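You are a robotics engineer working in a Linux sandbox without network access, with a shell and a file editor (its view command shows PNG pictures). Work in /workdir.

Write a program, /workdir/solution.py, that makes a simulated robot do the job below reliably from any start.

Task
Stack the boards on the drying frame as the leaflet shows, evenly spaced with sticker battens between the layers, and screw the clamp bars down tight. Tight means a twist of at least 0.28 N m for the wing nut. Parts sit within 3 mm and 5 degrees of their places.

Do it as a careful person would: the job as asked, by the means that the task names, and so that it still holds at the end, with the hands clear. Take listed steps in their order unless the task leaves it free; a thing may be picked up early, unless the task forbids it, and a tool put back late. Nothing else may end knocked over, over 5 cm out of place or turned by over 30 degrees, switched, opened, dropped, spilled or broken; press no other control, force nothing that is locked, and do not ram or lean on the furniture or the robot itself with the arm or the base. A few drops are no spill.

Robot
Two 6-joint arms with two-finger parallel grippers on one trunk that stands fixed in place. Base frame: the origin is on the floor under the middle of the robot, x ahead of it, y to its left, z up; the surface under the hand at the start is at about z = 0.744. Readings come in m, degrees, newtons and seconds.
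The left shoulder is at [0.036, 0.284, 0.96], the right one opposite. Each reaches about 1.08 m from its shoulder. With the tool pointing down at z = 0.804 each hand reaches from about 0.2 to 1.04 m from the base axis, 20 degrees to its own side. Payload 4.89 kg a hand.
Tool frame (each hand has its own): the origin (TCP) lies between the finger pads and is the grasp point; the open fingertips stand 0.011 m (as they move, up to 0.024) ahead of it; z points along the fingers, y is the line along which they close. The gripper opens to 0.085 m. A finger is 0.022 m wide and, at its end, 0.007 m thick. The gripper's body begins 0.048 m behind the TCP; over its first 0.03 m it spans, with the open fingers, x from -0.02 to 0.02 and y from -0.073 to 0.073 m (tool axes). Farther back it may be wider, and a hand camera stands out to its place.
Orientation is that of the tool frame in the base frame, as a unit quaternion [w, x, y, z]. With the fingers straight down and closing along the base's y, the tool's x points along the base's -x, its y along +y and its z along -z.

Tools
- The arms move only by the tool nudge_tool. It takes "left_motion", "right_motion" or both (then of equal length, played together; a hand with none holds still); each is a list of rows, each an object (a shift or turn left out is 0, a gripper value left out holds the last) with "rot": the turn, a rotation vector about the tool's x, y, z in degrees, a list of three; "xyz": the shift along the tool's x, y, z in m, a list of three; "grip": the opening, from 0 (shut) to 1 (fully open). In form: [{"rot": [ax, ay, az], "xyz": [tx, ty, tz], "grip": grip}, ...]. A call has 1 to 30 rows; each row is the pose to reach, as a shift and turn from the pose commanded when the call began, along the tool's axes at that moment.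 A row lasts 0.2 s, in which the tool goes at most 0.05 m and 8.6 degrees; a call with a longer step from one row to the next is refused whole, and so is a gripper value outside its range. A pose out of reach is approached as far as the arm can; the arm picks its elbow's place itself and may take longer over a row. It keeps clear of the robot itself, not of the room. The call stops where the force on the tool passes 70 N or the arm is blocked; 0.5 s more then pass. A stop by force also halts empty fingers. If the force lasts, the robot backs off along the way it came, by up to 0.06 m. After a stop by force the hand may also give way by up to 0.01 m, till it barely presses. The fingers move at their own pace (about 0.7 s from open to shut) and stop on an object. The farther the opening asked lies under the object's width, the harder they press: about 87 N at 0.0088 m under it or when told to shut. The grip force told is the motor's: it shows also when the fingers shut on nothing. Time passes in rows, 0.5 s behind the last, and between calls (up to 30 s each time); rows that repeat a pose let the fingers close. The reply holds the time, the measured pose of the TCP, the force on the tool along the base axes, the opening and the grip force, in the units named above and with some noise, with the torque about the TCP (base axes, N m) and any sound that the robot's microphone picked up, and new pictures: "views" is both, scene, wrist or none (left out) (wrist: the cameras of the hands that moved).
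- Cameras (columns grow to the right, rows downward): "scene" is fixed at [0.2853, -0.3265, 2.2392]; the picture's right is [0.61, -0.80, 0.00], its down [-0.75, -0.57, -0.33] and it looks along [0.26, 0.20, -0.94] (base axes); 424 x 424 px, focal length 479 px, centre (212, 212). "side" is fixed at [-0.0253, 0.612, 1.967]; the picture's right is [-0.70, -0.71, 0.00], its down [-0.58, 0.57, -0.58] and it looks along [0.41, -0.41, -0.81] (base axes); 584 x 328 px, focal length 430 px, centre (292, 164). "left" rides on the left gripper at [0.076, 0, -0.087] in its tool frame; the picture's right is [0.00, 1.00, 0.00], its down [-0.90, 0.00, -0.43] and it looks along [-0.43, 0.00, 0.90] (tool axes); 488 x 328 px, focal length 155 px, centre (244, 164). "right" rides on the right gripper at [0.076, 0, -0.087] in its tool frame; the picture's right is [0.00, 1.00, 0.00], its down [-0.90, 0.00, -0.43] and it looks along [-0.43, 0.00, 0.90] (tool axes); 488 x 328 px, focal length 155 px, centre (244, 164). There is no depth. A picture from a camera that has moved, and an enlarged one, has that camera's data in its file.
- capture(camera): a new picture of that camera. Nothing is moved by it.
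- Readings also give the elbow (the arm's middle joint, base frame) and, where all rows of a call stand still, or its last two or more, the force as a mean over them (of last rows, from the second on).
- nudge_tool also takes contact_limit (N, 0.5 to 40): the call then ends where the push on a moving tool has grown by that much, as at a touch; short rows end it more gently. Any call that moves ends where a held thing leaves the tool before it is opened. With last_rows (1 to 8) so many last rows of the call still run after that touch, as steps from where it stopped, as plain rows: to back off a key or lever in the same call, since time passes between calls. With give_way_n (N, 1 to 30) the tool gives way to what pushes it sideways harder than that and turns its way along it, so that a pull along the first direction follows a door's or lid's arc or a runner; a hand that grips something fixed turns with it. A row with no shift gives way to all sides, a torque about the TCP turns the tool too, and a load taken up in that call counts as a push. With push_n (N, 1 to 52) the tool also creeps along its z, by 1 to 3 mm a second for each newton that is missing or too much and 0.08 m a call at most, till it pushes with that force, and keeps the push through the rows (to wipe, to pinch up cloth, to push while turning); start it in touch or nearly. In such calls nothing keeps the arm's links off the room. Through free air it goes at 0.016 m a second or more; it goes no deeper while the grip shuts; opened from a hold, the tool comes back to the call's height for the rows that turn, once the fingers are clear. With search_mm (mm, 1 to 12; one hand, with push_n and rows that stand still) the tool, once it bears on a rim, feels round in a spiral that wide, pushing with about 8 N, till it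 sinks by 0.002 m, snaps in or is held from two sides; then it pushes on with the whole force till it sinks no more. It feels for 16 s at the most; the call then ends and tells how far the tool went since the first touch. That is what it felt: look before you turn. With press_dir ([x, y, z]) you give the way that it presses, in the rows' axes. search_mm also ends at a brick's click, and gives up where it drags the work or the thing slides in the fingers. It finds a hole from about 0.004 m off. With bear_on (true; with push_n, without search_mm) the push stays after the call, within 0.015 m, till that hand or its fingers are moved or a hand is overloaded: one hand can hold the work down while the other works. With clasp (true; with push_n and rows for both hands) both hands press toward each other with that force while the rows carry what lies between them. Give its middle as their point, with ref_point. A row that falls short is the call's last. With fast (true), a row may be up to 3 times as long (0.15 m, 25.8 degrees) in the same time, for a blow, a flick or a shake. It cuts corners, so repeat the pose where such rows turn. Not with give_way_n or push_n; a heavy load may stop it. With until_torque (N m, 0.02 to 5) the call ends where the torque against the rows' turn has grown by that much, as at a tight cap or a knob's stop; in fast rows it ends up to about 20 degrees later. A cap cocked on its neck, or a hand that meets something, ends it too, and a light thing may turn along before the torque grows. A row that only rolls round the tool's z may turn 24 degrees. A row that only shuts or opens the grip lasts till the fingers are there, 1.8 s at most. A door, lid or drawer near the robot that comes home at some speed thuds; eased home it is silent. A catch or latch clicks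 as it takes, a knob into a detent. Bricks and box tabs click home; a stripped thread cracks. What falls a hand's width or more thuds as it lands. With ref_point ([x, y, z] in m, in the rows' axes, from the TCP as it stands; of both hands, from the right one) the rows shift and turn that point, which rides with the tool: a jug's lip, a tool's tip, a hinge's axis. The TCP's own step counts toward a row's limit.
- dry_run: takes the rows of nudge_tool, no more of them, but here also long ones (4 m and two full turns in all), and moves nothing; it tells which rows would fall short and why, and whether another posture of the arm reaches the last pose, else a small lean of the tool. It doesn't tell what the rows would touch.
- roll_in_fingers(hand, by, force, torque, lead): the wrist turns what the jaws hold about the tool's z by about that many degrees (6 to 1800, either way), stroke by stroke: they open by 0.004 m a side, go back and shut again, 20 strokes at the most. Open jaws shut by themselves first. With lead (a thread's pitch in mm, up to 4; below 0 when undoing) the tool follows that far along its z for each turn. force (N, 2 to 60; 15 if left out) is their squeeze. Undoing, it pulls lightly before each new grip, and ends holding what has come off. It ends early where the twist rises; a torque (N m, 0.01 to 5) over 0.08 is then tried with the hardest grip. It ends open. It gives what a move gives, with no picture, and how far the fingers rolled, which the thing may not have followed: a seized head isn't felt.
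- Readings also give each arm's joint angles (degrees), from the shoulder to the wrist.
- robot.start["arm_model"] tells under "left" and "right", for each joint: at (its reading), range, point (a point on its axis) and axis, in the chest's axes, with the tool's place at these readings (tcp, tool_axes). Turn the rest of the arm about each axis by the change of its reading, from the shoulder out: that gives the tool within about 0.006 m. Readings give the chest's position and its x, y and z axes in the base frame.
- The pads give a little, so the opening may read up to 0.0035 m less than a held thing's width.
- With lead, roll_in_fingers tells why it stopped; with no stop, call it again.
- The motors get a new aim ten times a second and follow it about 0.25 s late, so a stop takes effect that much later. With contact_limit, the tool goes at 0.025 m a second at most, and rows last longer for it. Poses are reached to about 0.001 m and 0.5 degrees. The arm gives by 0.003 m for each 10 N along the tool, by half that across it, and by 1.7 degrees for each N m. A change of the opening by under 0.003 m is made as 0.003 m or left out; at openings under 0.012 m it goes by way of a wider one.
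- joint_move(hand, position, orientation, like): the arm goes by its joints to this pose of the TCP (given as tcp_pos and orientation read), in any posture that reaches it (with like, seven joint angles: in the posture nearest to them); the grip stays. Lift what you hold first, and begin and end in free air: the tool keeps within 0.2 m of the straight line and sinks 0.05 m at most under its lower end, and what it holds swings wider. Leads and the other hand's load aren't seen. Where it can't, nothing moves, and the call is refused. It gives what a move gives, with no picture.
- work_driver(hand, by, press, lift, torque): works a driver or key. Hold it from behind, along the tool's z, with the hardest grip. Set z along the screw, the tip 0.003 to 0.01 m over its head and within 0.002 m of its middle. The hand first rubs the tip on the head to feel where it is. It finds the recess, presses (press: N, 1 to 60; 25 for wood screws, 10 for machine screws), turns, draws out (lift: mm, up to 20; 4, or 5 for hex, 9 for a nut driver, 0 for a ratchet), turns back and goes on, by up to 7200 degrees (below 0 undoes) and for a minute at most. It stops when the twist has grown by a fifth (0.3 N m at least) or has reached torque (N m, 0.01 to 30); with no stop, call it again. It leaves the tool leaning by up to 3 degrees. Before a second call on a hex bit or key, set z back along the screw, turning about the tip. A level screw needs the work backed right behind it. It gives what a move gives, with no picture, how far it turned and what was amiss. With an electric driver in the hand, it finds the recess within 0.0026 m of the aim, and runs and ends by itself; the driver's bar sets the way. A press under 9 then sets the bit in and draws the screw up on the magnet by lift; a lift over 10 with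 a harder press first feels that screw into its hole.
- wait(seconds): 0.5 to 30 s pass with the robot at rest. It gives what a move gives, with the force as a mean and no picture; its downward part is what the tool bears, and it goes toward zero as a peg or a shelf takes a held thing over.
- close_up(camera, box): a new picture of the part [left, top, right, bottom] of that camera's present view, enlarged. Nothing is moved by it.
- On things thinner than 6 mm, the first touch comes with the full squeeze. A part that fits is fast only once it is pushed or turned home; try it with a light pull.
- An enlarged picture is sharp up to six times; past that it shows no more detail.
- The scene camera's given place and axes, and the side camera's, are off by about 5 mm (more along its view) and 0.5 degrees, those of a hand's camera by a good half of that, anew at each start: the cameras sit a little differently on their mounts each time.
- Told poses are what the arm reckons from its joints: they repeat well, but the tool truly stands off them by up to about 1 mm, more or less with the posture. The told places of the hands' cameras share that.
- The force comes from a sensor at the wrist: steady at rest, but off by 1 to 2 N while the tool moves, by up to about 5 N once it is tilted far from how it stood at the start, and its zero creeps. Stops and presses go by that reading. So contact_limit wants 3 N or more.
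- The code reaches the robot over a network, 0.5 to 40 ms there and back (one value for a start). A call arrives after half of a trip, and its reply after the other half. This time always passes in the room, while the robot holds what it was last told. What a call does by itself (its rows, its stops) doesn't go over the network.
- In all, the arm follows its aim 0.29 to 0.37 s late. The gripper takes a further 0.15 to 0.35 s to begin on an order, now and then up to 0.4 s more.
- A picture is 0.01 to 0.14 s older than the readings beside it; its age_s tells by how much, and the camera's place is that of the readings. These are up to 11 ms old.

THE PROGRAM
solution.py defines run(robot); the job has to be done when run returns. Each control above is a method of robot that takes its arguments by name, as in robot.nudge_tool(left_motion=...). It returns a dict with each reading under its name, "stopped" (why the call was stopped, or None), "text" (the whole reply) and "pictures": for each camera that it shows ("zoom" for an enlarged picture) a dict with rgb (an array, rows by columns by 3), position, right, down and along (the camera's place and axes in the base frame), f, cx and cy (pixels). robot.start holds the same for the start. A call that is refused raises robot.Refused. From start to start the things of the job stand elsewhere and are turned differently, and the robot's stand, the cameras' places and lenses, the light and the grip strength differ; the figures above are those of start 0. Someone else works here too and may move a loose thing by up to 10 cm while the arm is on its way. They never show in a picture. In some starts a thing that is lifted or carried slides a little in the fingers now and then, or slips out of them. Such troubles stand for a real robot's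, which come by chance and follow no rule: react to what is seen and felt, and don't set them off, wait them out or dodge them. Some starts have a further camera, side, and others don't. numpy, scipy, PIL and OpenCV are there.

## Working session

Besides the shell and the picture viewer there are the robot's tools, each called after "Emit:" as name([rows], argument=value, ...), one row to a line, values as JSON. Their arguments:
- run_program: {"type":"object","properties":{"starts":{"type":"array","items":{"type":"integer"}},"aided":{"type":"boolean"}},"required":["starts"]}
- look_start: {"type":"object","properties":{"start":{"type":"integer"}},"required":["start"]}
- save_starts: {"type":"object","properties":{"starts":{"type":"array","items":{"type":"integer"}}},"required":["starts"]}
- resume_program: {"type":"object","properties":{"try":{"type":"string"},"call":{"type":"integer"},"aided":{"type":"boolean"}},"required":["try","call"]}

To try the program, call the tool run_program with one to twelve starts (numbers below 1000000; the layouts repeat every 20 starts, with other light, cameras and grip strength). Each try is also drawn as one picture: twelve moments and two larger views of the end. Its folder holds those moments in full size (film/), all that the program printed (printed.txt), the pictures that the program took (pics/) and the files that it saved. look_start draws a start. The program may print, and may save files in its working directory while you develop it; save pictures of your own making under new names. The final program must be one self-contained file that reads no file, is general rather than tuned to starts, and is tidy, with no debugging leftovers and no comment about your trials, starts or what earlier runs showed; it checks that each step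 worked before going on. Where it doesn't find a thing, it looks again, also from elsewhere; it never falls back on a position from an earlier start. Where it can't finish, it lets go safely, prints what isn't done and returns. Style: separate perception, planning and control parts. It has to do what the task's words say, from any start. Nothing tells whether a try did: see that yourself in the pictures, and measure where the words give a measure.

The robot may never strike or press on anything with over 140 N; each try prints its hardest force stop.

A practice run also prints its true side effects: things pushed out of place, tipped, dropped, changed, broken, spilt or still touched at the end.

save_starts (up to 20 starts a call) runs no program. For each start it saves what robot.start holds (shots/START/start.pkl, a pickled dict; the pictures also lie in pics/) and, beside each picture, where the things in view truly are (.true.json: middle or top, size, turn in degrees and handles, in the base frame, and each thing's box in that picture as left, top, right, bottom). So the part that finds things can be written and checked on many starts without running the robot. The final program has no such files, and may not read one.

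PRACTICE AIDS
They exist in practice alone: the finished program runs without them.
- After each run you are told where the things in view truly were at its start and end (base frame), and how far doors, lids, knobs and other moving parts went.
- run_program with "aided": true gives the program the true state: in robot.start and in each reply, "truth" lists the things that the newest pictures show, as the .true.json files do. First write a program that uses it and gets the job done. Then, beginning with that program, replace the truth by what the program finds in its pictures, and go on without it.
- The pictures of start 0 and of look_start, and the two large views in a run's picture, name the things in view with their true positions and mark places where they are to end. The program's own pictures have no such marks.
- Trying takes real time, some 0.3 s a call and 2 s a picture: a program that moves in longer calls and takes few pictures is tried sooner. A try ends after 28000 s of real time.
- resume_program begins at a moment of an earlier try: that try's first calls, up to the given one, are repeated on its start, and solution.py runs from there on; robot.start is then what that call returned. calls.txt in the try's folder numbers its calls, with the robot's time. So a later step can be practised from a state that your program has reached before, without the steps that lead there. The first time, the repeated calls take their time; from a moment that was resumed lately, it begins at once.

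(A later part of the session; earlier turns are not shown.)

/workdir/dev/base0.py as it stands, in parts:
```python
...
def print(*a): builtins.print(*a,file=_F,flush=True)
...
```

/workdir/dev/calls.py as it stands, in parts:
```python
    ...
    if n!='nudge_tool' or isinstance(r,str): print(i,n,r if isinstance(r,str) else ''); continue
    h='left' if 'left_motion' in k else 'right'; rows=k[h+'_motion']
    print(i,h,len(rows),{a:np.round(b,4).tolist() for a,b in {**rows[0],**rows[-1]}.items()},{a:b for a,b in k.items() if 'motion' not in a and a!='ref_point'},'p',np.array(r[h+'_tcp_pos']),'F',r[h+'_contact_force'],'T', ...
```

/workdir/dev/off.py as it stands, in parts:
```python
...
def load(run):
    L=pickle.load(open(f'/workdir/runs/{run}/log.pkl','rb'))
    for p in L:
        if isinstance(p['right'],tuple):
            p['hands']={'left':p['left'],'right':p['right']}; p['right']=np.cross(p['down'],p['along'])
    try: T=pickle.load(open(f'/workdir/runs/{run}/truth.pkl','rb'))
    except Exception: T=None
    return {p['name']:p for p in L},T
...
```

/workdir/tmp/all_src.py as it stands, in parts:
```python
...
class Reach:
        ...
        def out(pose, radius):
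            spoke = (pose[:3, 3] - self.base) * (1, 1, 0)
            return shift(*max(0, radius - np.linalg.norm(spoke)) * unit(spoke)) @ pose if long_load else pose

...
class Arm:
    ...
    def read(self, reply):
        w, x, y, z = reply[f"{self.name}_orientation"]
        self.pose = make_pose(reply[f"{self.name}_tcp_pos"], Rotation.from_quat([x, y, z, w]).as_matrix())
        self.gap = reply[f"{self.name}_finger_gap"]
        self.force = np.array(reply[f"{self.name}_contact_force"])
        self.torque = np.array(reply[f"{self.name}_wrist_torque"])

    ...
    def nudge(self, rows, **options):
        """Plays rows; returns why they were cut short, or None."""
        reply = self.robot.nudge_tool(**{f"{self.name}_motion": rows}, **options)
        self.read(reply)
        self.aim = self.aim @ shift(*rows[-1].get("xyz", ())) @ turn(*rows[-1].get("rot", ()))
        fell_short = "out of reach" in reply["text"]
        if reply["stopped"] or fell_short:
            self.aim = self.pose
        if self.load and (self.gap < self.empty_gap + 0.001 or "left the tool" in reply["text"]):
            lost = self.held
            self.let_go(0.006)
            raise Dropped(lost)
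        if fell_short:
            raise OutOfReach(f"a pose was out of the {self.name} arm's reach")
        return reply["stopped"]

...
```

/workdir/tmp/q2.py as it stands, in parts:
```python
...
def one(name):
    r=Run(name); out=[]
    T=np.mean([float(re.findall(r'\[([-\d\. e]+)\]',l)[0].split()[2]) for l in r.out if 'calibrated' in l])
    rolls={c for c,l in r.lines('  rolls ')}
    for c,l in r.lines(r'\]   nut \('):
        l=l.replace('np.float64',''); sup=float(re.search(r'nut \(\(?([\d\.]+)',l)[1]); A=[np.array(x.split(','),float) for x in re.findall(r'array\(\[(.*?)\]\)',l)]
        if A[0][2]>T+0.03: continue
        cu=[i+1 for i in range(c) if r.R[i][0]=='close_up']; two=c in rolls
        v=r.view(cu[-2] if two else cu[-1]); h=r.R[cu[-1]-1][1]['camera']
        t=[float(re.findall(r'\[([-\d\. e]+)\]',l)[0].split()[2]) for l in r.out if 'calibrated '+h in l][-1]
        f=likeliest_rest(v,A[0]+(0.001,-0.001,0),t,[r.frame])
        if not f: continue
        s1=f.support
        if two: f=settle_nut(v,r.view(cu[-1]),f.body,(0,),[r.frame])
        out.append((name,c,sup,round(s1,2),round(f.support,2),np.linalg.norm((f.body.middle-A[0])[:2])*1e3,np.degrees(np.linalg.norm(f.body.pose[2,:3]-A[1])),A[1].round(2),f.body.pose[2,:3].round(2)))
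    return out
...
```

Emit:
run_program(starts=[400,401,406,409,410,411,412,413,414,415,416,417])

```text
start 400: the program ran to its end; ended at 2381 s after 1188 calls; force stops 0; side effects: none; picture: runs/040_start400/film.png
truly, at the start (base frame, m): drying frame middle [0.654, -0.04, 0.824], turned -84.0 degrees; dark board middle [0.386, 0.262, 0.753], turned -79.0 degrees; dark board middle [0.67, 0.352, 0.753], turned -80.0 degrees; dark board middle [0.496, -0.377, 0.753], turned -81.0 degrees; sticker batten middle [0.627, -0.377, 0.751], turned -86.0 degrees; sticker batten middle [0.681, -0.371, 0.751], turned -80.0 degrees; orange board middle [0.462, 0.275, 0.753], turned -79.0 degrees; orange board middle [0.608, 0.308, 0.753], turned -82.0 degrees; orange board middle [0.878, 0.271, 0.753], turned -93.0 degrees; sticker batten middle [0.731, -0.359, 0.751], turned -80.0 degrees; sticker batten middle [0.779, -0.335, 0.751], turned -81.0 degrees; pale board middle [0.537, 0.31, 0.753], turned -82.0 degrees; pale board middle [0.755, 0.352, 0.753], turned -78.0 degrees; pale board middle [0.56, -0.392, 0.753], turned -81.0 degrees; clamp bar middle [0.838, -0.371, 0.755], turned -82.0 degrees; clamp bar middle [0.913, -0.382, 0.755], turned -80.0 degrees
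truly, at the end (base frame, m): drying frame middle [0.659, -0.033, 0.824], turned -90.0 degrees; dark board middle [0.659, -0.034, 0.799], turned -89.0 degrees; dark board middle [0.72, -0.034, 0.799], turned -90.0 degrees; dark board middle [0.597, -0.034, 0.799], turned -90.0 degrees; sticker batten middle [0.658, 0.076, 0.847], turned 0.0 degrees; sticker batten middle [0.658, -0.142, 0.846], turned -180.0 degrees; orange board middle [0.595, -0.034, 0.831], turned -90.0 degrees; orange board middle [0.657, -0.033, 0.831], turned -90.0 degrees; orange board middle [0.718, -0.032, 0.831], turned -89.0 degrees; sticker batten middle [0.659, 0.076, 0.815], turned 0.0 degrees; sticker batten middle [0.659, -0.143, 0.815], turned 1.0 degrees; pale board middle [0.596, -0.034, 0.862], turned -90.0 degrees; pale board middle [0.72, -0.034, 0.863], turned -90.0 degrees; pale board middle [0.658, -0.034, 0.863], turned -91.0 degrees; clamp bar middle [0.66, -0.143, 0.882], turned 180.0 degrees; clamp bar middle [0.658, 0.076, 0.883], turned 0.0 degrees
Setback: the pale board is no longer where it was
The stack is built and all wing nuts are tight.

start 401: the program ran to its end; ended at 2351 s after 1117 calls; force stops 0; side effects: none; picture: runs/040_start401/film.png
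truly, at the start (base frame, m): drying frame middle [0.482, 0.153, 0.821], turned -84.0 degrees; dark board middle [0.247, 0.472, 0.75], turned -88.0 degrees; dark board middle [0.538, 0.506, 0.75], turned -83.0 degrees; dark board middle [0.355, -0.261, 0.75], turned -82.0 degrees; sticker batten middle [0.481, -0.201, 0.748], turned -85.0 degrees; sticker batten middle [0.526, -0.169, 0.748], turned -81.0 degrees; orange board middle [0.329, 0.465, 0.75], turned -83.0 degrees; orange board middle [0.463, 0.489, 0.75], turned -83.0 degrees; orange board middle [0.7, 0.558, 0.75], turned -79.0 degrees; sticker batten middle [0.585, -0.181, 0.748], turned -88.0 degrees; sticker batten middle [0.643, -0.174, 0.748], turned -83.0 degrees; pale board middle [0.393, 0.507, 0.75], turned 95.0 degrees; pale board middle [0.616, 0.512, 0.75], turned -81.0 degrees; pale board middle [0.42, -0.216, 0.75], turned -85.0 degrees; clamp bar middle [0.691, -0.125, 0.752], turned 95.0 degrees; clamp bar middle [0.758, -0.135, 0.752], turned -77.0 degrees
truly, at the end (base frame, m): drying frame middle [0.482, 0.154, 0.821], turned -85.0 degrees; dark board middle [0.544, 0.159, 0.796], turned 96.0 degrees; dark board middle [0.482, 0.153, 0.796], turned -85.0 degrees; dark board middle [0.421, 0.147, 0.796], turned -85.0 degrees; sticker batten middle [0.493, 0.044, 0.844], turned 5.0 degrees; sticker batten middle [0.493, 0.044, 0.812], turned 5.0 degrees; orange board middle [0.42, 0.147, 0.828], turned -85.0 degrees; orange board middle [0.482, 0.153, 0.828], turned -85.0 degrees; orange board middle [0.544, 0.159, 0.828], turned -85.0 degrees; sticker batten middle [0.472, 0.263, 0.812], turned 5.0 degrees; sticker batten middle [0.472, 0.263, 0.844], turned 6.0 degrees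; pale board middle [0.482, 0.154, 0.86], turned 95.0 degrees; pale board middle [0.544, 0.158, 0.86], turned -85.0 degrees; pale board middle [0.42, 0.149, 0.86], turned -85.0 degrees; clamp bar middle [0.492, 0.045, 0.88], turned -175.0 degrees; clamp bar middle [0.471, 0.263, 0.88], turned 5.0 degrees
Setback: the orange board slipped out of the fingers
The stack is built and all wing nuts are tight.

start 406: the program ran to its end; ended at 2312 s after 1147 calls; force stops 0; side effects: none; picture: runs/040_start406/film.png
truly, at the start (base frame, m): drying frame middle [0.491, -0.078, 0.828], turned -94.0 degrees; dark board middle [0.28, 0.268, 0.757], turned -96.0 degrees; dark board middle [0.565, 0.319, 0.757], turned 89.0 degrees; dark board middle [0.28, -0.435, 0.757], turned 89.0 degrees; sticker batten middle [0.416, -0.378, 0.755], turned -95.0 degrees; sticker batten middle [0.469, -0.438, 0.755], turned -94.0 degrees; orange board middle [0.357, 0.309, 0.757], turned -89.0 degrees; orange board middle [0.503, 0.28, 0.757], turned -91.0 degrees; orange board middle [0.726, 0.28, 0.757], turned -97.0 degrees; sticker batten middle [0.526, -0.404, 0.755], turned -91.0 degrees; sticker batten middle [0.574, -0.396, 0.755], turned -91.0 degrees; pale board middle [0.443, 0.31, 0.757], turned -92.0 degrees; pale board middle [0.642, 0.281, 0.757], turned -95.0 degrees; pale board middle [0.354, -0.408, 0.757], turned -92.0 degrees; clamp bar middle [0.635, -0.408, 0.759], turned -95.0 degrees; clamp bar middle [0.698, -0.398, 0.759], turned -91.0 degrees
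truly, at the end (base frame, m): drying frame middle [0.491, -0.079, 0.828], turned -95.0 degrees; dark board middle [0.491, -0.078, 0.803], turned -95.0 degrees; dark board middle [0.429, -0.073, 0.803], turned 85.0 degrees; dark board middle [0.553, -0.084, 0.803], turned -95.0 degrees; sticker batten middle [0.482, -0.188, 0.819], turned -5.0 degrees; sticker batten middle [0.501, 0.031, 0.851], turned -5.0 degrees; orange board middle [0.429, -0.073, 0.835], turned -95.0 degrees; orange board middle [0.49, -0.078, 0.835], turned -95.0 degrees; orange board middle [0.551, -0.083, 0.835], turned -95.0 degrees; sticker batten middle [0.481, -0.188, 0.851], turned -4.0 degrees; sticker batten middle [0.5, 0.031, 0.819], turned -5.0 degrees; pale board middle [0.554, -0.083, 0.867], turned -95.0 degrees; pale board middle [0.429, -0.073, 0.867], turned -95.0 degrees; pale board middle [0.492, -0.078, 0.867], turned -95.0 degrees; clamp bar middle [0.483, -0.188, 0.887], turned -5.0 degrees; clamp bar middle [0.501, 0.03, 0.887], turned -5.0 degrees
Setback: the dark board is no longer where it was
The stack is built and all wing nuts are tight.

start 409: the program ran to its end; ended at 2563 s after 1426 calls; force stops 0; side effects: none; picture: runs/040_start409/film.png
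truly, at the start (base frame, m): drying frame middle [0.537, -0.001, 0.827], turned -92.0 degrees; dark board middle [0.318, 0.352, 0.756], turned -93.0 degrees; dark board middle [0.618, 0.343, 0.756], turned -92.0 degrees; dark board middle [0.255, -0.349, 0.756], turned -92.0 degrees; sticker batten middle [0.418, -0.376, 0.754], turned -91.0 degrees; sticker batten middle [0.487, -0.297, 0.754], turned -93.0 degrees; orange board middle [0.402, 0.331, 0.756], turned -93.0 degrees; orange board middle [0.54, 0.378, 0.756], turned -98.0 degrees; orange board middle [0.741, 0.253, 0.756], turned -94.0 degrees; sticker batten middle [0.525, -0.337, 0.754], turned -94.0 degrees; sticker batten middle [0.573, -0.39, 0.754], turned -94.0 degrees; pale board middle [0.465, 0.343, 0.756], turned -93.0 degrees; pale board middle [0.687, 0.329, 0.756], turned -94.0 degrees; pale board middle [0.361, -0.345, 0.756], turned -94.0 degrees; clamp bar middle [0.645, -0.341, 0.758], turned -98.0 degrees; clamp bar middle [0.703, -0.349, 0.758], turned -94.0 degrees
truly, at the end (base frame, m): drying frame middle [0.537, -0.001, 0.827], turned -93.0 degrees; dark board middle [0.537, -0.001, 0.802], turned -93.0 degrees; dark board middle [0.475, 0.003, 0.802], turned -93.0 degrees; dark board middle [0.6, -0.003, 0.802], turned 87.0 degrees; sticker batten middle [0.543, 0.109, 0.85], turned -3.0 degrees; sticker batten middle [0.532, -0.11, 0.818], turned -3.0 degrees; orange board middle [0.537, -0.001, 0.834], turned -93.0 degrees; orange board middle [0.475, 0.002, 0.834], turned -93.0 degrees; orange board middle [0.599, -0.004, 0.834], turned -93.0 degrees; sticker batten middle [0.543, 0.109, 0.818], turned -3.0 degrees; sticker batten middle [0.533, -0.11, 0.85], turned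 -3.0 degrees; pale board middle [0.537, -0.001, 0.866], turned -93.0 degrees; pale board middle [0.474, 0.002, 0.865], turned -93.0 degrees; pale board middle [0.599, -0.004, 0.866], turned -93.0 degrees; clamp bar middle [0.532, -0.11, 0.886], turned -3.0 degrees; clamp bar middle [0.542, 0.108, 0.886], turned -3.0 degrees
Setback: the wing nut does not get tight
The stack is built and all wing nuts are tight.

start 410: the program ran to its end; ended at 2550 s after 1298 calls; force stops 0; side effects: none; picture: runs/040_start410/film.png
truly, at the start (base frame, m): drying frame middle [0.593, 0.067, 0.816], turned -101.0 degrees; dark board middle [0.467, 0.448, 0.746], turned -102.0 degrees; dark board middle [0.756, 0.404, 0.746], turned -103.0 degrees; dark board middle [0.34, -0.212, 0.746], turned -96.0 degrees; sticker batten middle [0.476, -0.259, 0.744], turned 81.0 degrees; sticker batten middle [0.533, -0.241, 0.744], turned -98.0 degrees; orange board middle [0.538, 0.408, 0.746], turned -98.0 degrees; orange board middle [0.68, 0.392, 0.746], turned -101.0 degrees; orange board middle [0.901, 0.329, 0.746], turned -102.0 degrees; sticker batten middle [0.578, -0.3, 0.744], turned -102.0 degrees; sticker batten middle [0.632, -0.287, 0.744], turned -101.0 degrees; pale board middle [0.607, 0.406, 0.746], turned -101.0 degrees; pale board middle [0.815, 0.265, 0.746], turned -104.0 degrees; pale board middle [0.402, -0.257, 0.746], turned -101.0 degrees; clamp bar middle [0.693, -0.279, 0.748], turned -100.0 degrees; clamp bar middle [0.755, -0.279, 0.748], turned 77.0 degrees
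truly, at the end (base frame, m): drying frame middle [0.594, 0.065, 0.816], turned -103.0 degrees; dark board middle [0.595, 0.065, 0.791], turned -103.0 degrees; dark board middle [0.534, 0.079, 0.791], turned -103.0 degrees; dark board middle [0.654, 0.051, 0.791], turned -103.0 degrees; sticker batten middle [0.619, 0.172, 0.807], turned 167.0 degrees; sticker batten middle [0.569, -0.042, 0.807], turned -13.0 degrees; orange board middle [0.533, 0.078, 0.823], turned -103.0 degrees; orange board middle [0.594, 0.064, 0.823], turned -103.0 degrees; orange board middle [0.654, 0.051, 0.823], turned -103.0 degrees; sticker batten middle [0.618, 0.171, 0.839], turned -13.0 degrees; sticker batten middle [0.569, -0.042, 0.839], turned -13.0 degrees; pale board middle [0.533, 0.08, 0.855], turned -103.0 degrees; pale board middle [0.594, 0.065, 0.855], turned -103.0 degrees; pale board middle [0.654, 0.051, 0.855], turned -103.0 degrees; clamp bar middle [0.569, -0.041, 0.875], turned -13.0 degrees; clamp bar middle [0.618, 0.172, 0.875], turned 167.0 degrees
Setback: the sticker batten is no longer where it was
Setback: the wing nut slipped out of the fingers
The stack is built and all wing nuts are tight.

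start 411: the program ran to its end; ended at 2344 s after 1157 calls; force stops 0; side effects: none; picture: runs/040_start411/film.png
truly, at the start (base frame, m): drying frame middle [0.537, -0.024, 0.818], turned -95.0 degrees; dark board middle [0.359, 0.353, 0.747], turned -91.0 degrees; dark board middle [0.662, 0.381, 0.747], turned -94.0 degrees; dark board middle [0.311, -0.395, 0.747], turned -94.0 degrees; sticker batten middle [0.45, -0.342, 0.745], turned -94.0 degrees; sticker batten middle [0.492, -0.363, 0.745], turned -95.0 degrees; orange board middle [0.446, 0.332, 0.747], turned -94.0 degrees; orange board middle [0.594, 0.297, 0.747], turned -94.0 degrees; orange board middle [0.803, 0.294, 0.747], turned -92.0 degrees; sticker batten middle [0.562, -0.332, 0.745], turned -97.0 degrees; sticker batten middle [0.617, -0.34, 0.745], turned -94.0 degrees; pale board middle [0.505, 0.319, 0.747], turned -95.0 degrees; pale board middle [0.723, 0.306, 0.747], turned -96.0 degrees; pale board middle [0.382, -0.364, 0.747], turned -91.0 degrees; clamp bar middle [0.675, -0.346, 0.749], turned 92.0 degrees; clamp bar middle [0.775, -0.397, 0.749], turned -98.0 degrees
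truly, at the end (base frame, m): drying frame middle [0.537, -0.024, 0.818], turned -95.0 degrees; dark board middle [0.537, -0.024, 0.793], turned -95.0 degrees; dark board middle [0.475, -0.02, 0.793], turned -95.0 degrees; dark board middle [0.599, -0.029, 0.793], turned -95.0 degrees; sticker batten middle [0.528, -0.134, 0.84], turned -5.0 degrees; sticker batten middle [0.547, 0.084, 0.84], turned -5.0 degrees; orange board middle [0.475, -0.019, 0.824], turned -95.0 degrees; orange board middle [0.537, -0.025, 0.824], turned -95.0 degrees; orange board middle [0.599, -0.03, 0.824], turned -95.0 degrees; sticker batten middle [0.528, -0.134, 0.809], turned -5.0 degrees; sticker batten middle [0.547, 0.086, 0.808], turned -5.0 degrees; pale board middle [0.538, -0.024, 0.856], turned -95.0 degrees; pale board middle [0.6, -0.03, 0.856], turned -95.0 degrees; pale board middle [0.475, -0.019, 0.856], turned -95.0 degrees; clamp bar middle [0.528, -0.133, 0.876], turned 175.0 degrees; clamp bar middle [0.545, 0.085, 0.876], turned -5.0 degrees
Setback: the sticker batten is no longer where it was
Setback: the clamp bar slipped out of the fingers
Setback: the wing nut slipped out of the fingers
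The stack is built and all wing nuts are tight.

start 412: the program ran to its end; ended at 2368 s after 1164 calls; force stops 0; side effects: none; picture: runs/040_start412/film.png
truly, at the start (base frame, m): drying frame middle [0.673, -0.009, 0.827], turned -99.0 degrees; dark board middle [0.519, 0.426, 0.756], turned -97.0 degrees; dark board middle [0.796, 0.297, 0.756], turned -98.0 degrees; dark board middle [0.4, -0.342, 0.756], turned -92.0 degrees; sticker batten middle [0.559, -0.309, 0.754], turned -96.0 degrees; sticker batten middle [0.604, -0.311, 0.754], turned -98.0 degrees; orange board middle [0.574, 0.36, 0.756], turned -97.0 degrees; orange board middle [0.718, 0.312, 0.756], turned -92.0 degrees; orange board middle [0.939, 0.365, 0.756], turned -96.0 degrees; sticker batten middle [0.657, -0.317, 0.754], turned -96.0 degrees; sticker batten middle [0.718, -0.332, 0.754], turned -96.0 degrees; pale board middle [0.64, 0.343, 0.756], turned -99.0 degrees; pale board middle [0.866, 0.307, 0.756], turned -97.0 degrees; pale board middle [0.494, -0.349, 0.756], turned -97.0 degrees; clamp bar middle [0.77, -0.358, 0.758], turned -101.0 degrees; clamp bar middle [0.858, -0.293, 0.758], turned -95.0 degrees
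truly, at the end (base frame, m): drying frame middle [0.676, -0.011, 0.827], turned -104.0 degrees; dark board middle [0.677, -0.011, 0.802], turned -104.0 degrees; dark board middle [0.737, -0.026, 0.802], turned -104.0 degrees; dark board middle [0.616, 0.004, 0.802], turned -104.0 degrees; sticker batten middle [0.651, -0.117, 0.849], turned -14.0 degrees; sticker batten middle [0.703, 0.095, 0.818], turned -14.0 degrees; orange board middle [0.678, -0.011, 0.834], turned -104.0 degrees; orange board middle [0.737, -0.026, 0.834], turned -104.0 degrees; orange board middle [0.618, 0.003, 0.834], turned -104.0 degrees; sticker batten middle [0.65, -0.117, 0.818], turned -14.0 degrees; sticker batten middle [0.704, 0.095, 0.85], turned -14.0 degrees; pale board middle [0.677, -0.011, 0.865], turned -104.0 degrees; pale board middle [0.618, 0.004, 0.865], turned -104.0 degrees; pale board middle [0.738, -0.027, 0.865], turned -104.0 degrees; clamp bar middle [0.703, 0.095, 0.885], turned -14.0 degrees; clamp bar middle [0.651, -0.117, 0.885], turned -14.0 degrees
The stack is built and all wing nuts are tight.

start 413: the program ran to its end; ended at 2352 s after 1125 calls; force stops 0; side effects: none; picture: runs/040_start413/film.png
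truly, at the start (base frame, m): drying frame middle [0.546, -0.006, 0.818], turned -92.0 degrees; dark board middle [0.349, 0.335, 0.747], turned -87.0 degrees; dark board middle [0.656, 0.346, 0.747], turned -90.0 degrees; dark board middle [0.326, -0.372, 0.747], turned -98.0 degrees; sticker batten middle [0.484, -0.322, 0.745], turned -91.0 degrees; sticker batten middle [0.536, -0.356, 0.745], turned -92.0 degrees; orange board middle [0.436, 0.342, 0.747], turned -96.0 degrees; orange board middle [0.578, 0.324, 0.747], turned 87.0 degrees; orange board middle [0.827, 0.296, 0.747], turned -88.0 degrees; sticker batten middle [0.584, -0.338, 0.745], turned -92.0 degrees; sticker batten middle [0.638, -0.326, 0.745], turned -88.0 degrees; pale board middle [0.51, 0.362, 0.747], turned -90.0 degrees; pale board middle [0.735, 0.312, 0.747], turned -95.0 degrees; pale board middle [0.415, -0.327, 0.747], turned -96.0 degrees; clamp bar middle [0.706, -0.221, 0.749], turned -92.0 degrees; clamp bar middle [0.759, -0.336, 0.749], turned -91.0 degrees
truly, at the end (base frame, m): drying frame middle [0.545, -0.006, 0.818], turned -92.0 degrees; dark board middle [0.545, -0.006, 0.793], turned -93.0 degrees; dark board middle [0.484, -0.003, 0.793], turned -93.0 degrees; dark board middle [0.608, -0.008, 0.793], turned -92.0 degrees; sticker batten middle [0.541, -0.116, 0.809], turned -2.0 degrees; sticker batten middle [0.549, 0.104, 0.841], turned -2.0 degrees; orange board middle [0.483, -0.005, 0.825], turned -92.0 degrees; orange board middle [0.545, -0.007, 0.825], turned 88.0 degrees; orange board middle [0.607, -0.009, 0.825], turned -92.0 degrees; sticker batten middle [0.542, -0.116, 0.841], turned -2.0 degrees; sticker batten middle [0.55, 0.104, 0.809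], turned -2.0 degrees; pale board middle [0.608, -0.009, 0.857], turned -92.0 degrees; pale board middle [0.483, -0.004, 0.857], turned -92.0 degrees; pale board middle [0.546, -0.006, 0.857], turned -92.0 degrees; clamp bar middle [0.542, -0.116, 0.876], turned -2.0 degrees; clamp bar middle [0.549, 0.103, 0.877], turned -2.0 degrees
Setback: the dark board is no longer where it was
Setback: the dark board slipped out of the fingers
Setback: the dark board slipped out of the fingers
Setback: the pale board slipped out of the fingers
Setback: the wing nut slipped out of the fingers
Setback: the wing nut slipped out of the fingers
The stack is built and all wing nuts are tight.

start 414: the program ran to its end; ended at 2331 s after 1205 calls; force stops 0; side effects: none; picture: runs/040_start414/film.png
truly, at the start (base frame, m): drying frame middle [0.621, 0.027, 0.826], turned -86.0 degrees; dark board middle [0.402, 0.343, 0.755], turned -95.0 degrees; dark board middle [0.709, 0.378, 0.755], turned -88.0 degrees; dark board middle [0.366, -0.294, 0.755], turned -96.0 degrees; sticker batten middle [0.516, -0.326, 0.753], turned -94.0 degrees; sticker batten middle [0.575, -0.284, 0.753], turned -92.0 degrees; orange board middle [0.499, 0.487, 0.755], turned -94.0 degrees; orange board middle [0.626, 0.392, 0.755], turned -93.0 degrees; orange board middle [0.848, 0.368, 0.755], turned -95.0 degrees; sticker batten middle [0.635, -0.297, 0.753], turned -93.0 degrees; sticker batten middle [0.687, -0.3, 0.753], turned -93.0 degrees; pale board middle [0.56, 0.36, 0.755], turned -93.0 degrees; pale board middle [0.783, 0.371, 0.755], turned -93.0 degrees; pale board middle [0.445, -0.329, 0.755], turned -90.0 degrees; clamp bar middle [0.733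, -0.288, 0.757], turned -94.0 degrees; clamp bar middle [0.919, -0.292, 0.757], turned -112.0 degrees
truly, at the end (base frame, m): drying frame middle [0.622, 0.027, 0.826], turned -87.0 degrees; dark board middle [0.622, 0.028, 0.801], turned -87.0 degrees; dark board middle [0.56, 0.024, 0.801], turned -87.0 degrees; dark board middle [0.684, 0.03, 0.801], turned -87.0 degrees; sticker batten middle [0.615, 0.136, 0.849], turned 4.0 degrees; sticker batten middle [0.629, -0.082, 0.817], turned -177.0 degrees; orange board middle [0.684, 0.031, 0.833], turned -86.0 degrees; orange board middle [0.622, 0.026, 0.833], turned -87.0 degrees; orange board middle [0.56, 0.023, 0.832], turned -87.0 degrees; sticker batten middle [0.616, 0.137, 0.817], turned 3.0 degrees; sticker batten middle [0.628, -0.083, 0.849], turned 3.0 degrees; pale board middle [0.622, 0.026, 0.865], turned -87.0 degrees; pale board middle [0.559, 0.022, 0.864], turned -87.0 degrees; pale board middle [0.684, 0.03, 0.865], turned -87.0 degrees; clamp bar middle [0.629, -0.083, 0.885], turned -177.0 degrees; clamp bar middle [0.615, 0.135, 0.885], turned 3.0 degrees
Setback: the orange board is no longer where it was
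The stack is built and all wing nuts are tight.

start 415: the program ran to its end; ended at 2469 s after 1226 calls; force stops 0; side effects: none; picture: runs/040_start415/film.png
truly, at the start (base frame, m): drying frame middle [0.671, -0.059, 0.824], turned -80.0 degrees; dark board middle [0.346, 0.208, 0.753], turned -78.0 degrees; dark board middle [0.653, 0.284, 0.753], turned -79.0 degrees; dark board middle [0.521, -0.482, 0.753], turned -81.0 degrees; sticker batten middle [0.653, -0.373, 0.751], turned -75.0 degrees; sticker batten middle [0.726, -0.442, 0.751], turned -78.0 degrees; orange board middle [0.432, 0.248, 0.753], turned -76.0 degrees; orange board middle [0.576, 0.27, 0.753], turned -76.0 degrees; orange board middle [0.802, 0.356, 0.753], turned -77.0 degrees; sticker batten middle [0.761, -0.38, 0.751], turned -78.0 degrees; sticker batten middle [0.814, -0.381, 0.751], turned -73.0 degrees; pale board middle [0.493, 0.273, 0.753], turned -76.0 degrees; pale board middle [0.75, 0.294, 0.753], turned -75.0 degrees; pale board middle [0.602, -0.444, 0.753], turned -74.0 degrees; clamp bar middle [0.895, -0.407, 0.755], turned 103.0 degrees; clamp bar middle [0.946, -0.259, 0.755], turned -73.0 degrees
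truly, at the end (base frame, m): drying frame middle [0.671, -0.059, 0.824], turned -80.0 degrees; dark board middle [0.672, -0.059, 0.799], turned -81.0 degrees; dark board middle [0.61, -0.07, 0.799], turned -81.0 degrees; dark board middle [0.733, -0.049, 0.799], turned -81.0 degrees; sticker batten middle [0.69, -0.167, 0.815], turned -170.0 degrees; sticker batten middle [0.653, 0.049, 0.846], turned 10.0 degrees; orange board middle [0.671, -0.059, 0.831], turned -81.0 degrees; orange board middle [0.732, -0.048, 0.831], turned -80.0 degrees; orange board middle [0.61, -0.07, 0.831], turned -81.0 degrees; sticker batten middle [0.654, 0.049, 0.815], turned 10.0 degrees; sticker batten middle [0.69, -0.167, 0.847], turned -170.0 degrees; pale board middle [0.61, -0.07, 0.862], turned -80.0 degrees; pale board middle [0.67, -0.06, 0.862], turned -80.0 degrees; pale board middle [0.731, -0.049, 0.862], turned -80.0 degrees; clamp bar middle [0.652, 0.048, 0.882], turned -170.0 degrees; clamp bar middle [0.69, -0.167, 0.882], turned -171.0 degrees
Setback: the orange board slipped out of the fingers
Setback: the wing nut slipped out of the fingers
The stack is built and all wing nuts are tight.

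start 416: the program ran to its end; ended at 2154 s after 1049 calls; force stops 0; side effects: none; picture: runs/040_start416/film.png
truly, at the start (base frame, m): drying frame middle [0.625, 0.023, 0.819], turned -83.0 degrees; dark board middle [0.38, 0.32, 0.748], turned -78.0 degrees; dark board middle [0.668, 0.388, 0.748], turned -77.0 degrees; dark board middle [0.477, -0.329, 0.748], turned -84.0 degrees; sticker batten middle [0.631, -0.345, 0.746], turned -81.0 degrees; sticker batten middle [0.678, -0.316, 0.746], turned -80.0 degrees; orange board middle [0.459, 0.323, 0.748], turned -83.0 degrees; orange board middle [0.599, 0.362, 0.748], turned -81.0 degrees; orange board middle [0.815, 0.383, 0.748], turned -78.0 degrees; sticker batten middle [0.732, -0.33, 0.746], turned -85.0 degrees; sticker batten middle [0.779, -0.307, 0.746], turned -83.0 degrees; pale board middle [0.515, 0.393, 0.748], turned -82.0 degrees; pale board middle [0.743, 0.381, 0.748], turned -82.0 degrees; pale board middle [0.563, -0.368, 0.748], turned -78.0 degrees; clamp bar middle [0.833, -0.27, 0.75], turned -86.0 degrees; clamp bar middle [1.018, -0.307, 0.75], turned 92.0 degrees
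truly, at the end (base frame, m): drying frame middle [0.624, 0.023, 0.819], turned -84.0 degrees; dark board middle [0.625, 0.022, 0.794], turned -84.0 degrees; dark board middle [0.564, 0.016, 0.794], turned -84.0 degrees; dark board middle [0.686, 0.03, 0.794], turned -84.0 degrees; sticker batten middle [0.637, -0.087, 0.842], turned 6.0 degrees; sticker batten middle [0.636, -0.087, 0.81], turned 6.0 degrees; orange board middle [0.562, 0.016, 0.826], turned -84.0 degrees; orange board middle [0.624, 0.022, 0.826], turned -84.0 degrees; orange board middle [0.686, 0.029, 0.826], turned -84.0 degrees; sticker batten middle [0.612, 0.131, 0.842], turned 6.0 degrees; sticker batten middle [0.613, 0.132, 0.81], turned 6.0 degrees; pale board middle [0.562, 0.015, 0.857], turned -84.0 degrees; pale board middle [0.624, 0.022, 0.858], turned -84.0 degrees; pale board middle [0.686, 0.029, 0.858], turned -84.0 degrees; clamp bar middle [0.637, -0.086, 0.878], turned -174.0 degrees; clamp bar middle [0.611, 0.131, 0.877], turned -174.0 degrees
The stack is built and all wing nuts are tight.

start 417: the program ran to its end; ended at 2504 s after 1225 calls; force stops 0; side effects: none; picture: runs/040_start417/film.png
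truly, at the start (base frame, m): drying frame middle [0.495, 0.037, 0.815], turned -91.0 degrees; dark board middle [0.283, 0.4, 0.744], turned -91.0 degrees; dark board middle [0.575, 0.398, 0.744], turned -94.0 degrees; dark board middle [0.25, -0.257, 0.744], turned -89.0 degrees; sticker batten middle [0.407, -0.294, 0.742], turned -88.0 degrees; sticker batten middle [0.458, -0.276, 0.742], turned -93.0 degrees; orange board middle [0.358, 0.403, 0.744], turned -91.0 degrees; orange board middle [0.505, 0.363, 0.744], turned -91.0 degrees; orange board middle [0.749, 0.419, 0.744], turned -89.0 degrees; sticker batten middle [0.524, -0.303, 0.742], turned -91.0 degrees; sticker batten middle [0.59, -0.278, 0.742], turned -91.0 degrees; pale board middle [0.425, 0.369, 0.744], turned -95.0 degrees; pale board middle [0.679, 0.373, 0.744], turned -91.0 degrees; pale board middle [0.336, -0.287, 0.744], turned -87.0 degrees; clamp bar middle [0.64, -0.286, 0.746], turned -94.0 degrees; clamp bar middle [0.727, -0.338, 0.746], turned -98.0 degrees
truly, at the end (base frame, m): drying frame middle [0.494, 0.037, 0.815], turned -93.0 degrees; dark board middle [0.555, 0.035, 0.79], turned -92.0 degrees; dark board middle [0.493, 0.037, 0.79], turned -92.0 degrees; dark board middle [0.432, 0.04, 0.79], turned -93.0 degrees; sticker batten middle [0.497, 0.147, 0.838], turned -3.0 degrees; sticker batten middle [0.488, -0.073, 0.806], turned -2.0 degrees; orange board middle [0.431, 0.04, 0.822], turned -93.0 degrees; orange board middle [0.492, 0.037, 0.822], turned -93.0 degrees; orange board middle [0.554, 0.034, 0.822], turned -92.0 degrees; sticker batten middle [0.488, -0.072, 0.838], turned -2.0 degrees; sticker batten middle [0.498, 0.147, 0.806], turned -2.0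 degrees; pale board middle [0.494, 0.036, 0.854], turned -93.0 degrees; pale board middle [0.554, 0.034, 0.854], turned -93.0 degrees; pale board middle [0.431, 0.039, 0.854], turned -93.0 degrees; clamp bar middle [0.49, -0.072, 0.874], turned -3.0 degrees; clamp bar middle [0.498, 0.146, 0.874], turned -3.0 degrees
Setback: the dark board is no longer where it was
The stack is built and all wing nuts are tight.
```

```bash
cd /workdir; cp -r src tmp/src_040; cat dev/L; grep -a "TIGHTEN\|SLOT 1[5-8]\|   frame \|RESULT" runs/040_start400/out.txt | sed -n '/SLOT 15/,$p' | sed 's/np.float64//g; s/  */ /g' | cut -c1-130; python3 dev/drift.py 040_start400 040_start412
```

```text
#!/bin/bash
# L run from to [width]
awk -v a=$2 -v b=$3 '{n=substr($1,2)+0} n>=a&&n<=b' /workdir/runs/$1/out.txt | grep -v "${SKIP:-would fall short\|RESULT}" | sed 's/np.float64//g; s/  */ /g' | cut -c1-${4:-170}
[454 807s] SLOT 15 wing nut
[477 850s] SLOT 15 wing nut
[535 967s] SLOT 16 wing nut
[558 1007s] SLOT 16 wing nut
[616 1124s] SLOT 17 wing nut
[641 1180s] SLOT 17 wing nut
[701 1304s] SLOT 18 wing nut
[724 1349s] SLOT 18 wing nut
[752 1395s] SLOT 18 wing nut
[813 1508s] frame 0.84 0.9 [0.1 0.6 0. ]mm [ 0. 0. -0.3]deg
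[825 1535s] TIGHTEN 18 left (0.2, 0.45, 0.45)
[882 1675s] TIGHTEN 15 right (0.2, 0.45, 0.45)
[924 1800s] frame 0.82 0.86 [ 2.4 -1.2 0. ]mm [ 0. 0. -0.43]deg
[936 1828s] TIGHTEN 16 right (0.2, 0.45, 0.45)
[968 1908s] TIGHTEN 17 left (0.2, 0.45, 0.45)
[1010 1982s] frame 0.83 0.91 [-2.2 0.1 0. ]mm [ 0. 0. -0.65]deg
[1022 2012s] TIGHTEN 18 left (0.45, 0.45)
[1026 2023s] TIGHTEN 15 right (0.45, 0.45)
[1040 2052s] frame 0.8 0.86 [ 2.7 -2.4 0. ]mm [ 0. 0. -1.22]deg
[1052 2081s] TIGHTEN 16 right (0.45, 0.45)
[1062 2122s] TIGHTEN 17 left (0.45, 0.45)
[1076 2172s] frame 0.77 0.87 [-1.2 -0.1 0. ]mm [ 0. 0. -0.47]deg
[1088 2203s] TIGHTEN 18 left (0.45,)
[1093 2214s] TIGHTEN 15 right (0.45,)
[1105 2243s] frame 0.8 0.86 [ 3.7 -1.7 0. ]mm [ 0. 0. -1.2]deg
[1117 2272s] TIGHTEN 16 right (0.45,)
[1121 2282s] TIGHTEN 17 left (0.45,)
[1186 2370s] frame 0.79 0.9 [-2.2 -0.3 0. ]mm [ 0. 0. -2.25]deg
[1186 2370s] RESULT pale board 0.98 1.0 [0.8 0.3 0. ]mm [ 0. 0. -0.55]deg 0.77
[1186 2370s] RESULT pale board 1.0 1.0 [0.2 0.6 0. ]mm [0. 0. 0.09]deg 0.77
[1186 2370s] RESULT pale board 0.98 0.97 [0.6 0.6 0. ]mm [0. 0. 0.23]deg 0.77
[1186 2370s] RESULT clamp bar 0.89 0.7 [-1.2 -1. 0. ]mm [0. 0. 0.03]deg 0.97
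[1186 2370s] RESULT clamp bar 0.94 1.0 [0.3 0.4 0. ]mm [0. 0. 0.13]deg 0.97
040_start400
  399   96.5  0.0, 0.0?  0.0,-1.8   0.4,-3.3?| -0.4,-0.6  -0.5,-0.3 | -0.0,-0.6   0.0, 0.0  -0.0,-0.2 |
  454   96.5 -0.2,-0.5   0.0, 0.0?  0.0, 0.5 | -0.2, 0.1   0.1,-1.2 |  0.1,-0.7   0.1, 0.0   0.3,-0.3 | -0.6, 0.2  -0.4,-0.1 
  813   96.3 -0.3,-2.7?  0.0, 0.0? -0.4, 0.8 | -0.1,-0.1  -0.1, 0.6 | -0.2,-0.4  -0.2, 0.3  -0.2, 0.1 |  0.1, 0.6  -0.6, 0.4 
  924   95.8  0.2, 0.4  -0.0, 1.6?  0.1,-0.8?|  0.0, 0.0? -0.2, 0.7 | -0.8, 0.6  -1.5, 0.6  -0.3, 0.6 | -0.2, 0.9   0.3, 0.9 
 1010   95.1 -0.0, 0.2   0.0, 0.0?  0.7, 1.6 |  0.3,-0.4   0.1, 0.2 |  0.1, 0.2  -0.4, 0.5   0.2, 0.4 | -0.9,-0.4   0.2, 0.7 
 1040   93.8  0.0, 0.0  -0.0, 1.1   0.3, 2.0 |  0.0, 0.0?  0.3, 0.2 | -0.3, 0.4  -1.0, 0.4  -0.2, 0.4 | -0.6, 0.2   0.2, 0.9 
 1076   93.5  0.0, 0.0? -0.3,-0.9   0.0,-3.5?|  0.8,-1.1   0.0, 0.0?|  0.7, 0.3   0.5, 0.5  -0.2, 0.3 | -0.9,-0.7  -0.0, 0.6 
 1105   92.2 -0.0, 0.1  -0.0, 1.1   0.0,-2.2?|  0.0, 0.0?  0.2, 0.4 | -0.3, 0.3  -0.8, 0.4  -0.4, 0.4 | -1.2, 0.0   0.2, 1.2 
 1186   89.9 -0.0,-2.9?  0.0, 0.0? -0.0, 2.2 |  0.0, 0.0?  0.1,-0.7 |  0.7, 0.2   0.1, 0.6   0.5, 0.5 | -1.4,-0.9   0.4, 0.5 
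040_start412
  433   80.9  0.0, 0.0?  0.0, 2.9   0.4,-3.4?| -0.7,-0.7  -0.0, 0.3 | -0.9,-0.5  -0.1,-0.4  -0.8,-0.0 |
  486   80.9 -0.2,-0.5   0.0, 0.4  -0.2,-0.5 | -0.0,-0.5   0.3,-0.8 | -0.5,-0.8   0.4,-0.3  -0.4,-0.2 | -0.0,-0.5  -0.2,-0.0 
  820   80.7  0.0,-2.9?  0.0, 0.0?  0.2,-2.6 |  0.0, 0.0? -0.4,-0.9 | -0.0,-0.2   0.5,-0.0   0.1, 0.2 | -0.5,-1.0   0.0,-0.5 
  893   80.9 -0.0,-4.4?  0.0, 0.0? -0.0,-4.1 | -0.0,-0.5   0.1,-0.0 | -0.7,-0.1  -0.4,-0.2  -0.5, 0.1 | -0.3,-0.0   0.6, 0.7 
  944   80.4  0.2,-2.3?  0.0, 0.0? -0.0,-3.7 |  0.0, 0.0?  1.2, 0.0 |  0.1,-0.0   0.3,-0.4  -0.1,-0.8 | -1.3,-1.4   1.0, 0.4 
  972   80.1 -0.0,-4.6?  0.0, 0.0?  0.3,-0.4 | -0.0,-1.2  -0.4,-0.3 |  0.0,-0.2   0.3,-0.6  -0.1,-1.0 | -0.9,-1.3   1.0, 0.4 
 1094   77.9  0.3, 0.7   0.0, 0.9   0.1, 2.1 |  0.0, 0.0?  0.4, 0.3 | -0.3,-0.1  -0.0,-1.0  -0.6,-0.9 | -0.7,-1.1   0.2, 0.8 
 1124   76.8 -0.0,-4.6?  0.0, 0.0?  0.3,-0.6 |  0.1,-1.5  -0.4,-2.7 |  0.3,-0.4   0.2,-1.2   0.0,-1.1 | -1.1,-1.4   0.6, 0.1 
 1162   76.0  0.0,-0.1   0.0,-0.2   0.2,-0.3?|  0.0, 0.0? -0.7,-0.1 | -0.2,-0.2  -0.1,-1.3  -0.6,-1.0 | -0.9,-1.1   0.2, 0.6 
```

```bash
cd /workdir && cat > dev/tl.py <<'E'
# tl.py run from to : compact view of the tightening calls with both hands' readings
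import sys,pickle,numpy as np
from scipy.spatial.transform import Rotation
S,R=pickle.load(open(f'/workdir/runs/{sys.argv[1]}/rec.pkl','rb')); np.set_printoptions(precision=1,suppress=True,linewidth=200); P0={}
for i in range(int(sys.argv[2]),int(sys.argv[3])+1,int(sys.argv[4]) if len(sys.argv)>4 else 1):
    n,k,r=R[i-1]
    if n!='nudge_tool': continue
    h='left' if 'left_motion' in k else 'right'; rows=k[h+'_motion']; o=f"{i} {r['clock']:.0f} {h[0]} {len(rows):2d}x{rows[-1].get('rot',[0,0,0])[2]:6.1f}{'S' if r['stopped'] else ' '}"
    for a in ('left','right'):
        w,x,y,z=r[a+'_orientation']; M=Rotation.from_quat([x,y,z,w]).as_matrix(); p=np.array(r[a+'_tcp_pos']); P0.setdefault(a,p)
        o+=f" | {-np.degrees(np.arctan2(M[1,0],M[0,0])):.1f} {(p-P0[a])*1e3} F{np.round(r[a+'_contact_force']).astype(int)} T{r[a+'_wrist_torque'][2]:.2f}"
    print(o.replace('  ',' '))
E
python3 dev/tl.py 040_start400 1117 1180 2
```

```text
1117 2272 l 1x  0.0 | -128.8 [0. 0. 0.] F[0 1 0] T-0.02 | 100.6 [0. 0. 0.] F[1 0 0] T0.05
1119 2280 r 22x 22.0S | -128.7 [ 0.2 -0.2 0. ] F[ 1 -1 0] T-0.08 | 133.5 [-0.8 0.3 0. ] F[0 0 0] T0.24
1121 2282 r 1x  0.1 | -128.7 [ 0.2 -0.2 0. ] F[0 0 1] T-0.06 | 133.6 [-0.8 0.3 0. ] F[ 0 0 -1] T0.50
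1123 2294 l 22x 22.0 | -85.8 [ 0.9 -0.4 0.1] F[ 2 0 -1] T0.54 | 133.9 [-1.3 0.6 0. ] F[-2 1 0] T0.31
1125 2296 l 1x  0.6 | -85.1 [0.5 0. 0. ] F[ 5 -1 0] T0.39 | 133.8 [-1.2 0.5 0. ] F[-4 0 1] T0.44
1127 2298 l 1x  0.6 | -83.8 [ 0.9 -0.2 0. ] F[4 0 0] T0.48 | 133.8 [-1.2 0.5 0. ] F[-3 1 0] T0.35
1129 2299 l 1x  0.6 | -83.0 [ 0.8 -0.5 0. ] F[5 1 0] T0.50 | 133.8 [-1.3 0.4 0. ] F[-4 0 0] T0.35
1131 2301 l 1x  0.8 | -82.6 [ 0.8 -0.6 0. ] F[1 0 0] T0.38 | 133.6 [-1.5 0.4 0. ] F[0 0 0] T0.18
1133 2303 l 1x  0.1 | -81.6 [ 1.1 -0.8 0. ] F[ 2 -1 0] T0.25 | 133.6 [-1.5 0.6 0. ] F[0 1 0] T0.19
1135 2305 l 1x  0.6 | -80.7 [ 1.1 -0.7 0. ] F[1 0 0] T0.44 | 133.6 [-1.6 0.7 0. ] F[-1 2 0] T0.24
1137 2307 l 6x  5.7S | -79.8 [ 1.3 -0.9 -0.1] F[ 1 -1 0] T0.19 | 133.3 [-1.6 0.8 0. ] F[-1 1 0] T0.09
1139 2308 l 1x  0.6 | -79.3 [ 1.4 -0.8 -0.1] F[ 2 -1 0] T0.31 | 133.3 [-1.7 1.  0. ] F[0 1 0] T0.16
1141 2310 l 1x  0.1 | -78.2 [ 1.6 -0.9 -0.3] F[1 0 0] T0.28 | 133.3 [-1.8 1.  0. ] F[-1 1 0] T0.14
1143 2312 l 1x  0.6 | -77.4 [ 1.6 -0.9 -0.3] F[ 2 -1 0] T0.39 | 133.3 [-1.8 1.1 0. ] F[-1 2 0] T0.19
1145 2316 l 1x  0.0 | 102.9 [ 1.7 -0.1 0.2] F[1 0 0] T0.22 | 133.2 [-1.7 1.  0. ] F[1 1 0] T0.21
1147 2319 l 1x  0.7 | 105.1 [ 1.7 -0.6 0.3] F[0 0 0] T0.35 | 133.2 [-2.1 1.  0. ] F[ 0 0 -1] T0.09
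1149 2320 l 1x  0.6 | 106.3 [ 2. -0.8 0.3] F[0 0 0] T0.36 | 133.2 [-2.2 1.1 0. ] F[0 1 0] T0.06
1151 2322 l 1x  0.6 | 107.6 [ 2. -0.7 0.3] F[0 0 0] T0.48 | 133.1 [-2.2 1.2 0. ] F[-1 1 1] T0.08
1153 2327 l 22x 22.0S | 115.5 [ 2.1 -0.7 0.2] F[0 0 0] T0.22 | 133.0 [-2.3 1.4 0. ] F[0 1 0] T0.18
1155 2329 l 1x  0.6 | 116.0 [ 2.3 -0.9 0.2] F[0 0 0] T0.41 | 133.1 [-2.4 1.5 0.2] F[1 1 0] T0.12
1157 2330 l 1x  0.6 | 117.3 [ 2.4 -1.  0.2] F[ 2 -2 0] T0.54 | 133.1 [-2.5 1.6 0.2] F[0 2 0] T0.12
1159 2332 l 1x  0.6 | 117.9 [ 2.4 -0.9 0.2] F[0 0 0] T0.42 | 133.1 [-2.5 1.7 0.2] F[ 0 2 -1] T0.14
1161 2334 l 1x  0.8 | 118.6 [ 2.7 -1.2 0.2] F[ 1 -1 0] T0.34 | 133.1 [-2.5 1.8 0.2] F[ 1 0 -1] T0.12
1163 2336 l 1x  0.1 | 119.6 [ 3. -1.3 0. ] F[1 0 0] T0.33 | 133.1 [-2.6 1.9 0.2] F[0 1 0] T0.10
1165 2338 l 1x  0.6 | 120.5 [ 3. -1.3 0. ] F[ 2 -2 0] T0.47 | 133.1 [-2.7 1.9 0.2] F[0 2 0] T0.17
1167 2340 l 22x 22.0S | 122.6 [ 3.2 -1.3 -0.1] F[0 0 0] T0.21 | 133.1 [-2.7 2.  0.2] F[0 0 0] T0.14
1169 2342 l 1x  0.6 | 123.1 [ 3.8 -1.6 0.1] F[1 0 0] T0.41 | 133.2 [-2.7 2.3 0.2] F[-1 1 0] T0.09
1171 2343 l 1x  0.1 | 124.1 [ 3.8 -1.4 0.1] F[ 2 -1 0] T0.30 | 133.1 [-2.7 2.4 0.2] F[0 1 0] T0.12
1173 2345 l 1x  0.1 | 124.6 [ 3.7 -1.3 0.1] F[ 2 -2 0] T0.30 | 133.1 [-2.7 2.4 0.2] F[0 2 0] T0.15
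1175 2351 l 1x  0.6 | 137.7 [ 4.1 -1.6 0. ] F[ 1 -2 0] T0.43 | 133.1 [-3.1 2.7 0.2] F[-1 0 0] T0.13
1177 2353 l 1x  0.6 | 138.9 [ 4.3 -1.8 -0.1] F[1 0 0] T0.61 | 133.2 [-3.2 2.7 0. ] F[0 2 0] T0.09
1179 2356 r 1x  0.0 | 139.2 [ 4.2 -1.8 -0.1] F[0 0 0] T0.41 | 133.1 [-3.  2.5 0. ] F[0 0 0] T0.03
```

```bash
cd /workdir && python3 - <<'E'
import glob,re
for d in sorted(glob.glob('runs/040_*')+glob.glob('runs/038_*')):
    L=open(d+'/out.txt').read().split('\n'); out=[]; cur=None
    for l in L:
        if 'TIGHTEN' in l: cur=[l.split()[3],l.split()[4][0],0,0,None,None]; out.append(cur)
        elif cur and ('  stroke' in l or '  twist' in l):
            w=l.split(); roll=float(w[4] if 'stroke' in l else w[3]); cur[2]+=1
    print(d[-3:],' '.join(f'{c[0]}{c[1]}:{c[2]}' for c in out))
E
```

```text
306 18l:21 15r:22 16r:20 17l:40 18l:4 15r:6 16r:7 17l:8 18l:4 15r:11 16r:4 17l:34
318 18l:21 15r:15 16r:30 17l:79 18l:5 15r:5 16r:12 17l:74 18l:4 15r:5 16r:4 17l:15
338 18l:28 15r:28 16r:8 17l:27 18l:4 15r:4 16r:12 17l:4 18l:4 15r:4 16r:40 17l:4
341 18l:33 15r:14 16r:9 17l:29 18l:4 15r:5 16r:13 17l:4 18l:5 15r:4 16r:22 17l:4
347 18l:15 15r:19 16r:17 17l:15 18l:4 15r:4 16r:5 17l:4 18l:4 15r:4 16r:14 17l:4
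349 18l:27 15r:23 16r:11 17l:103 18l:4 15r:5 16r:7 17l:71 18l:5 15r:5 16r:4 17l:22
351 18l:19 15r:38 16r:13 17l:36 18l:5 15r:5 16r:48 17l:4 18l:4 15r:4 16r:20 17l:4
353 18l:19 15r:29 16r:19 17l:9 18l:5 15r:4 16r:4 17l:4 18l:4 15r:5 16r:20 17l:4
400 18l:49 15r:25 16r:28 17l:32 18l:4 15r:5 16r:8 17l:6 18l:5 15r:4 16r:4 17l:55
401 18l:21 15r:42 16r:18 17l:14 18l:4 15r:6 16r:11 17l:4 18l:4 15r:4 16r:7 17l:4
406 18l:17 15r:45 16r:27 17l:12 18l:4 15r:4 16r:12 17l:4 18l:4 15r:4 16r:39 17l:4
409 18l:54 15r:101 16r:10 17l:92 18l:4 15r:14 16r:6 17l:143 17l:27 16r:3 15r:5 18l:6 17l:8 16r:0
410 15r:32 18l:16 17l:9 16r:33 15r:4 18l:4 17l:4 16r:80 15r:4 18l:5 17l:4 16r:15
411 18l:43 15r:17 16r:26 17l:15 18l:4 15r:4 16r:29 17l:4 18l:4 15r:4 16r:5 17l:4
412 18l:23 15r:17 16r:12 17l:13 18l:4 15r:4 16r:9 17l:89 18l:5 15r:4 16r:6 17l:12
413 18l:16 15r:13 16r:12 17l:9 18l:5 15r:5 16r:9 17l:14 18l:4 15r:4 16r:14 17l:4
414 18l:34 15r:57 16r:15 17l:27 18l:4 15r:19 16r:4 17l:63 18l:4 15r:6 16r:4 17l:5
415 18l:51 15r:21 16r:23 17l:57 18l:4 15r:4 16r:4 17l:14 18l:4 15r:4 16r:10 17l:4
416 18l:33 15r:17 16r:6 17l:38 18l:4 15r:4 16r:7 17l:6 18l:5 15r:4 16r:6 17l:4
417 18l:40 15r:40 16r:15 17l:21 18l:4 15r:5 16r:7 17l:22 18l:4 15r:4 16r:63 17l:13
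```

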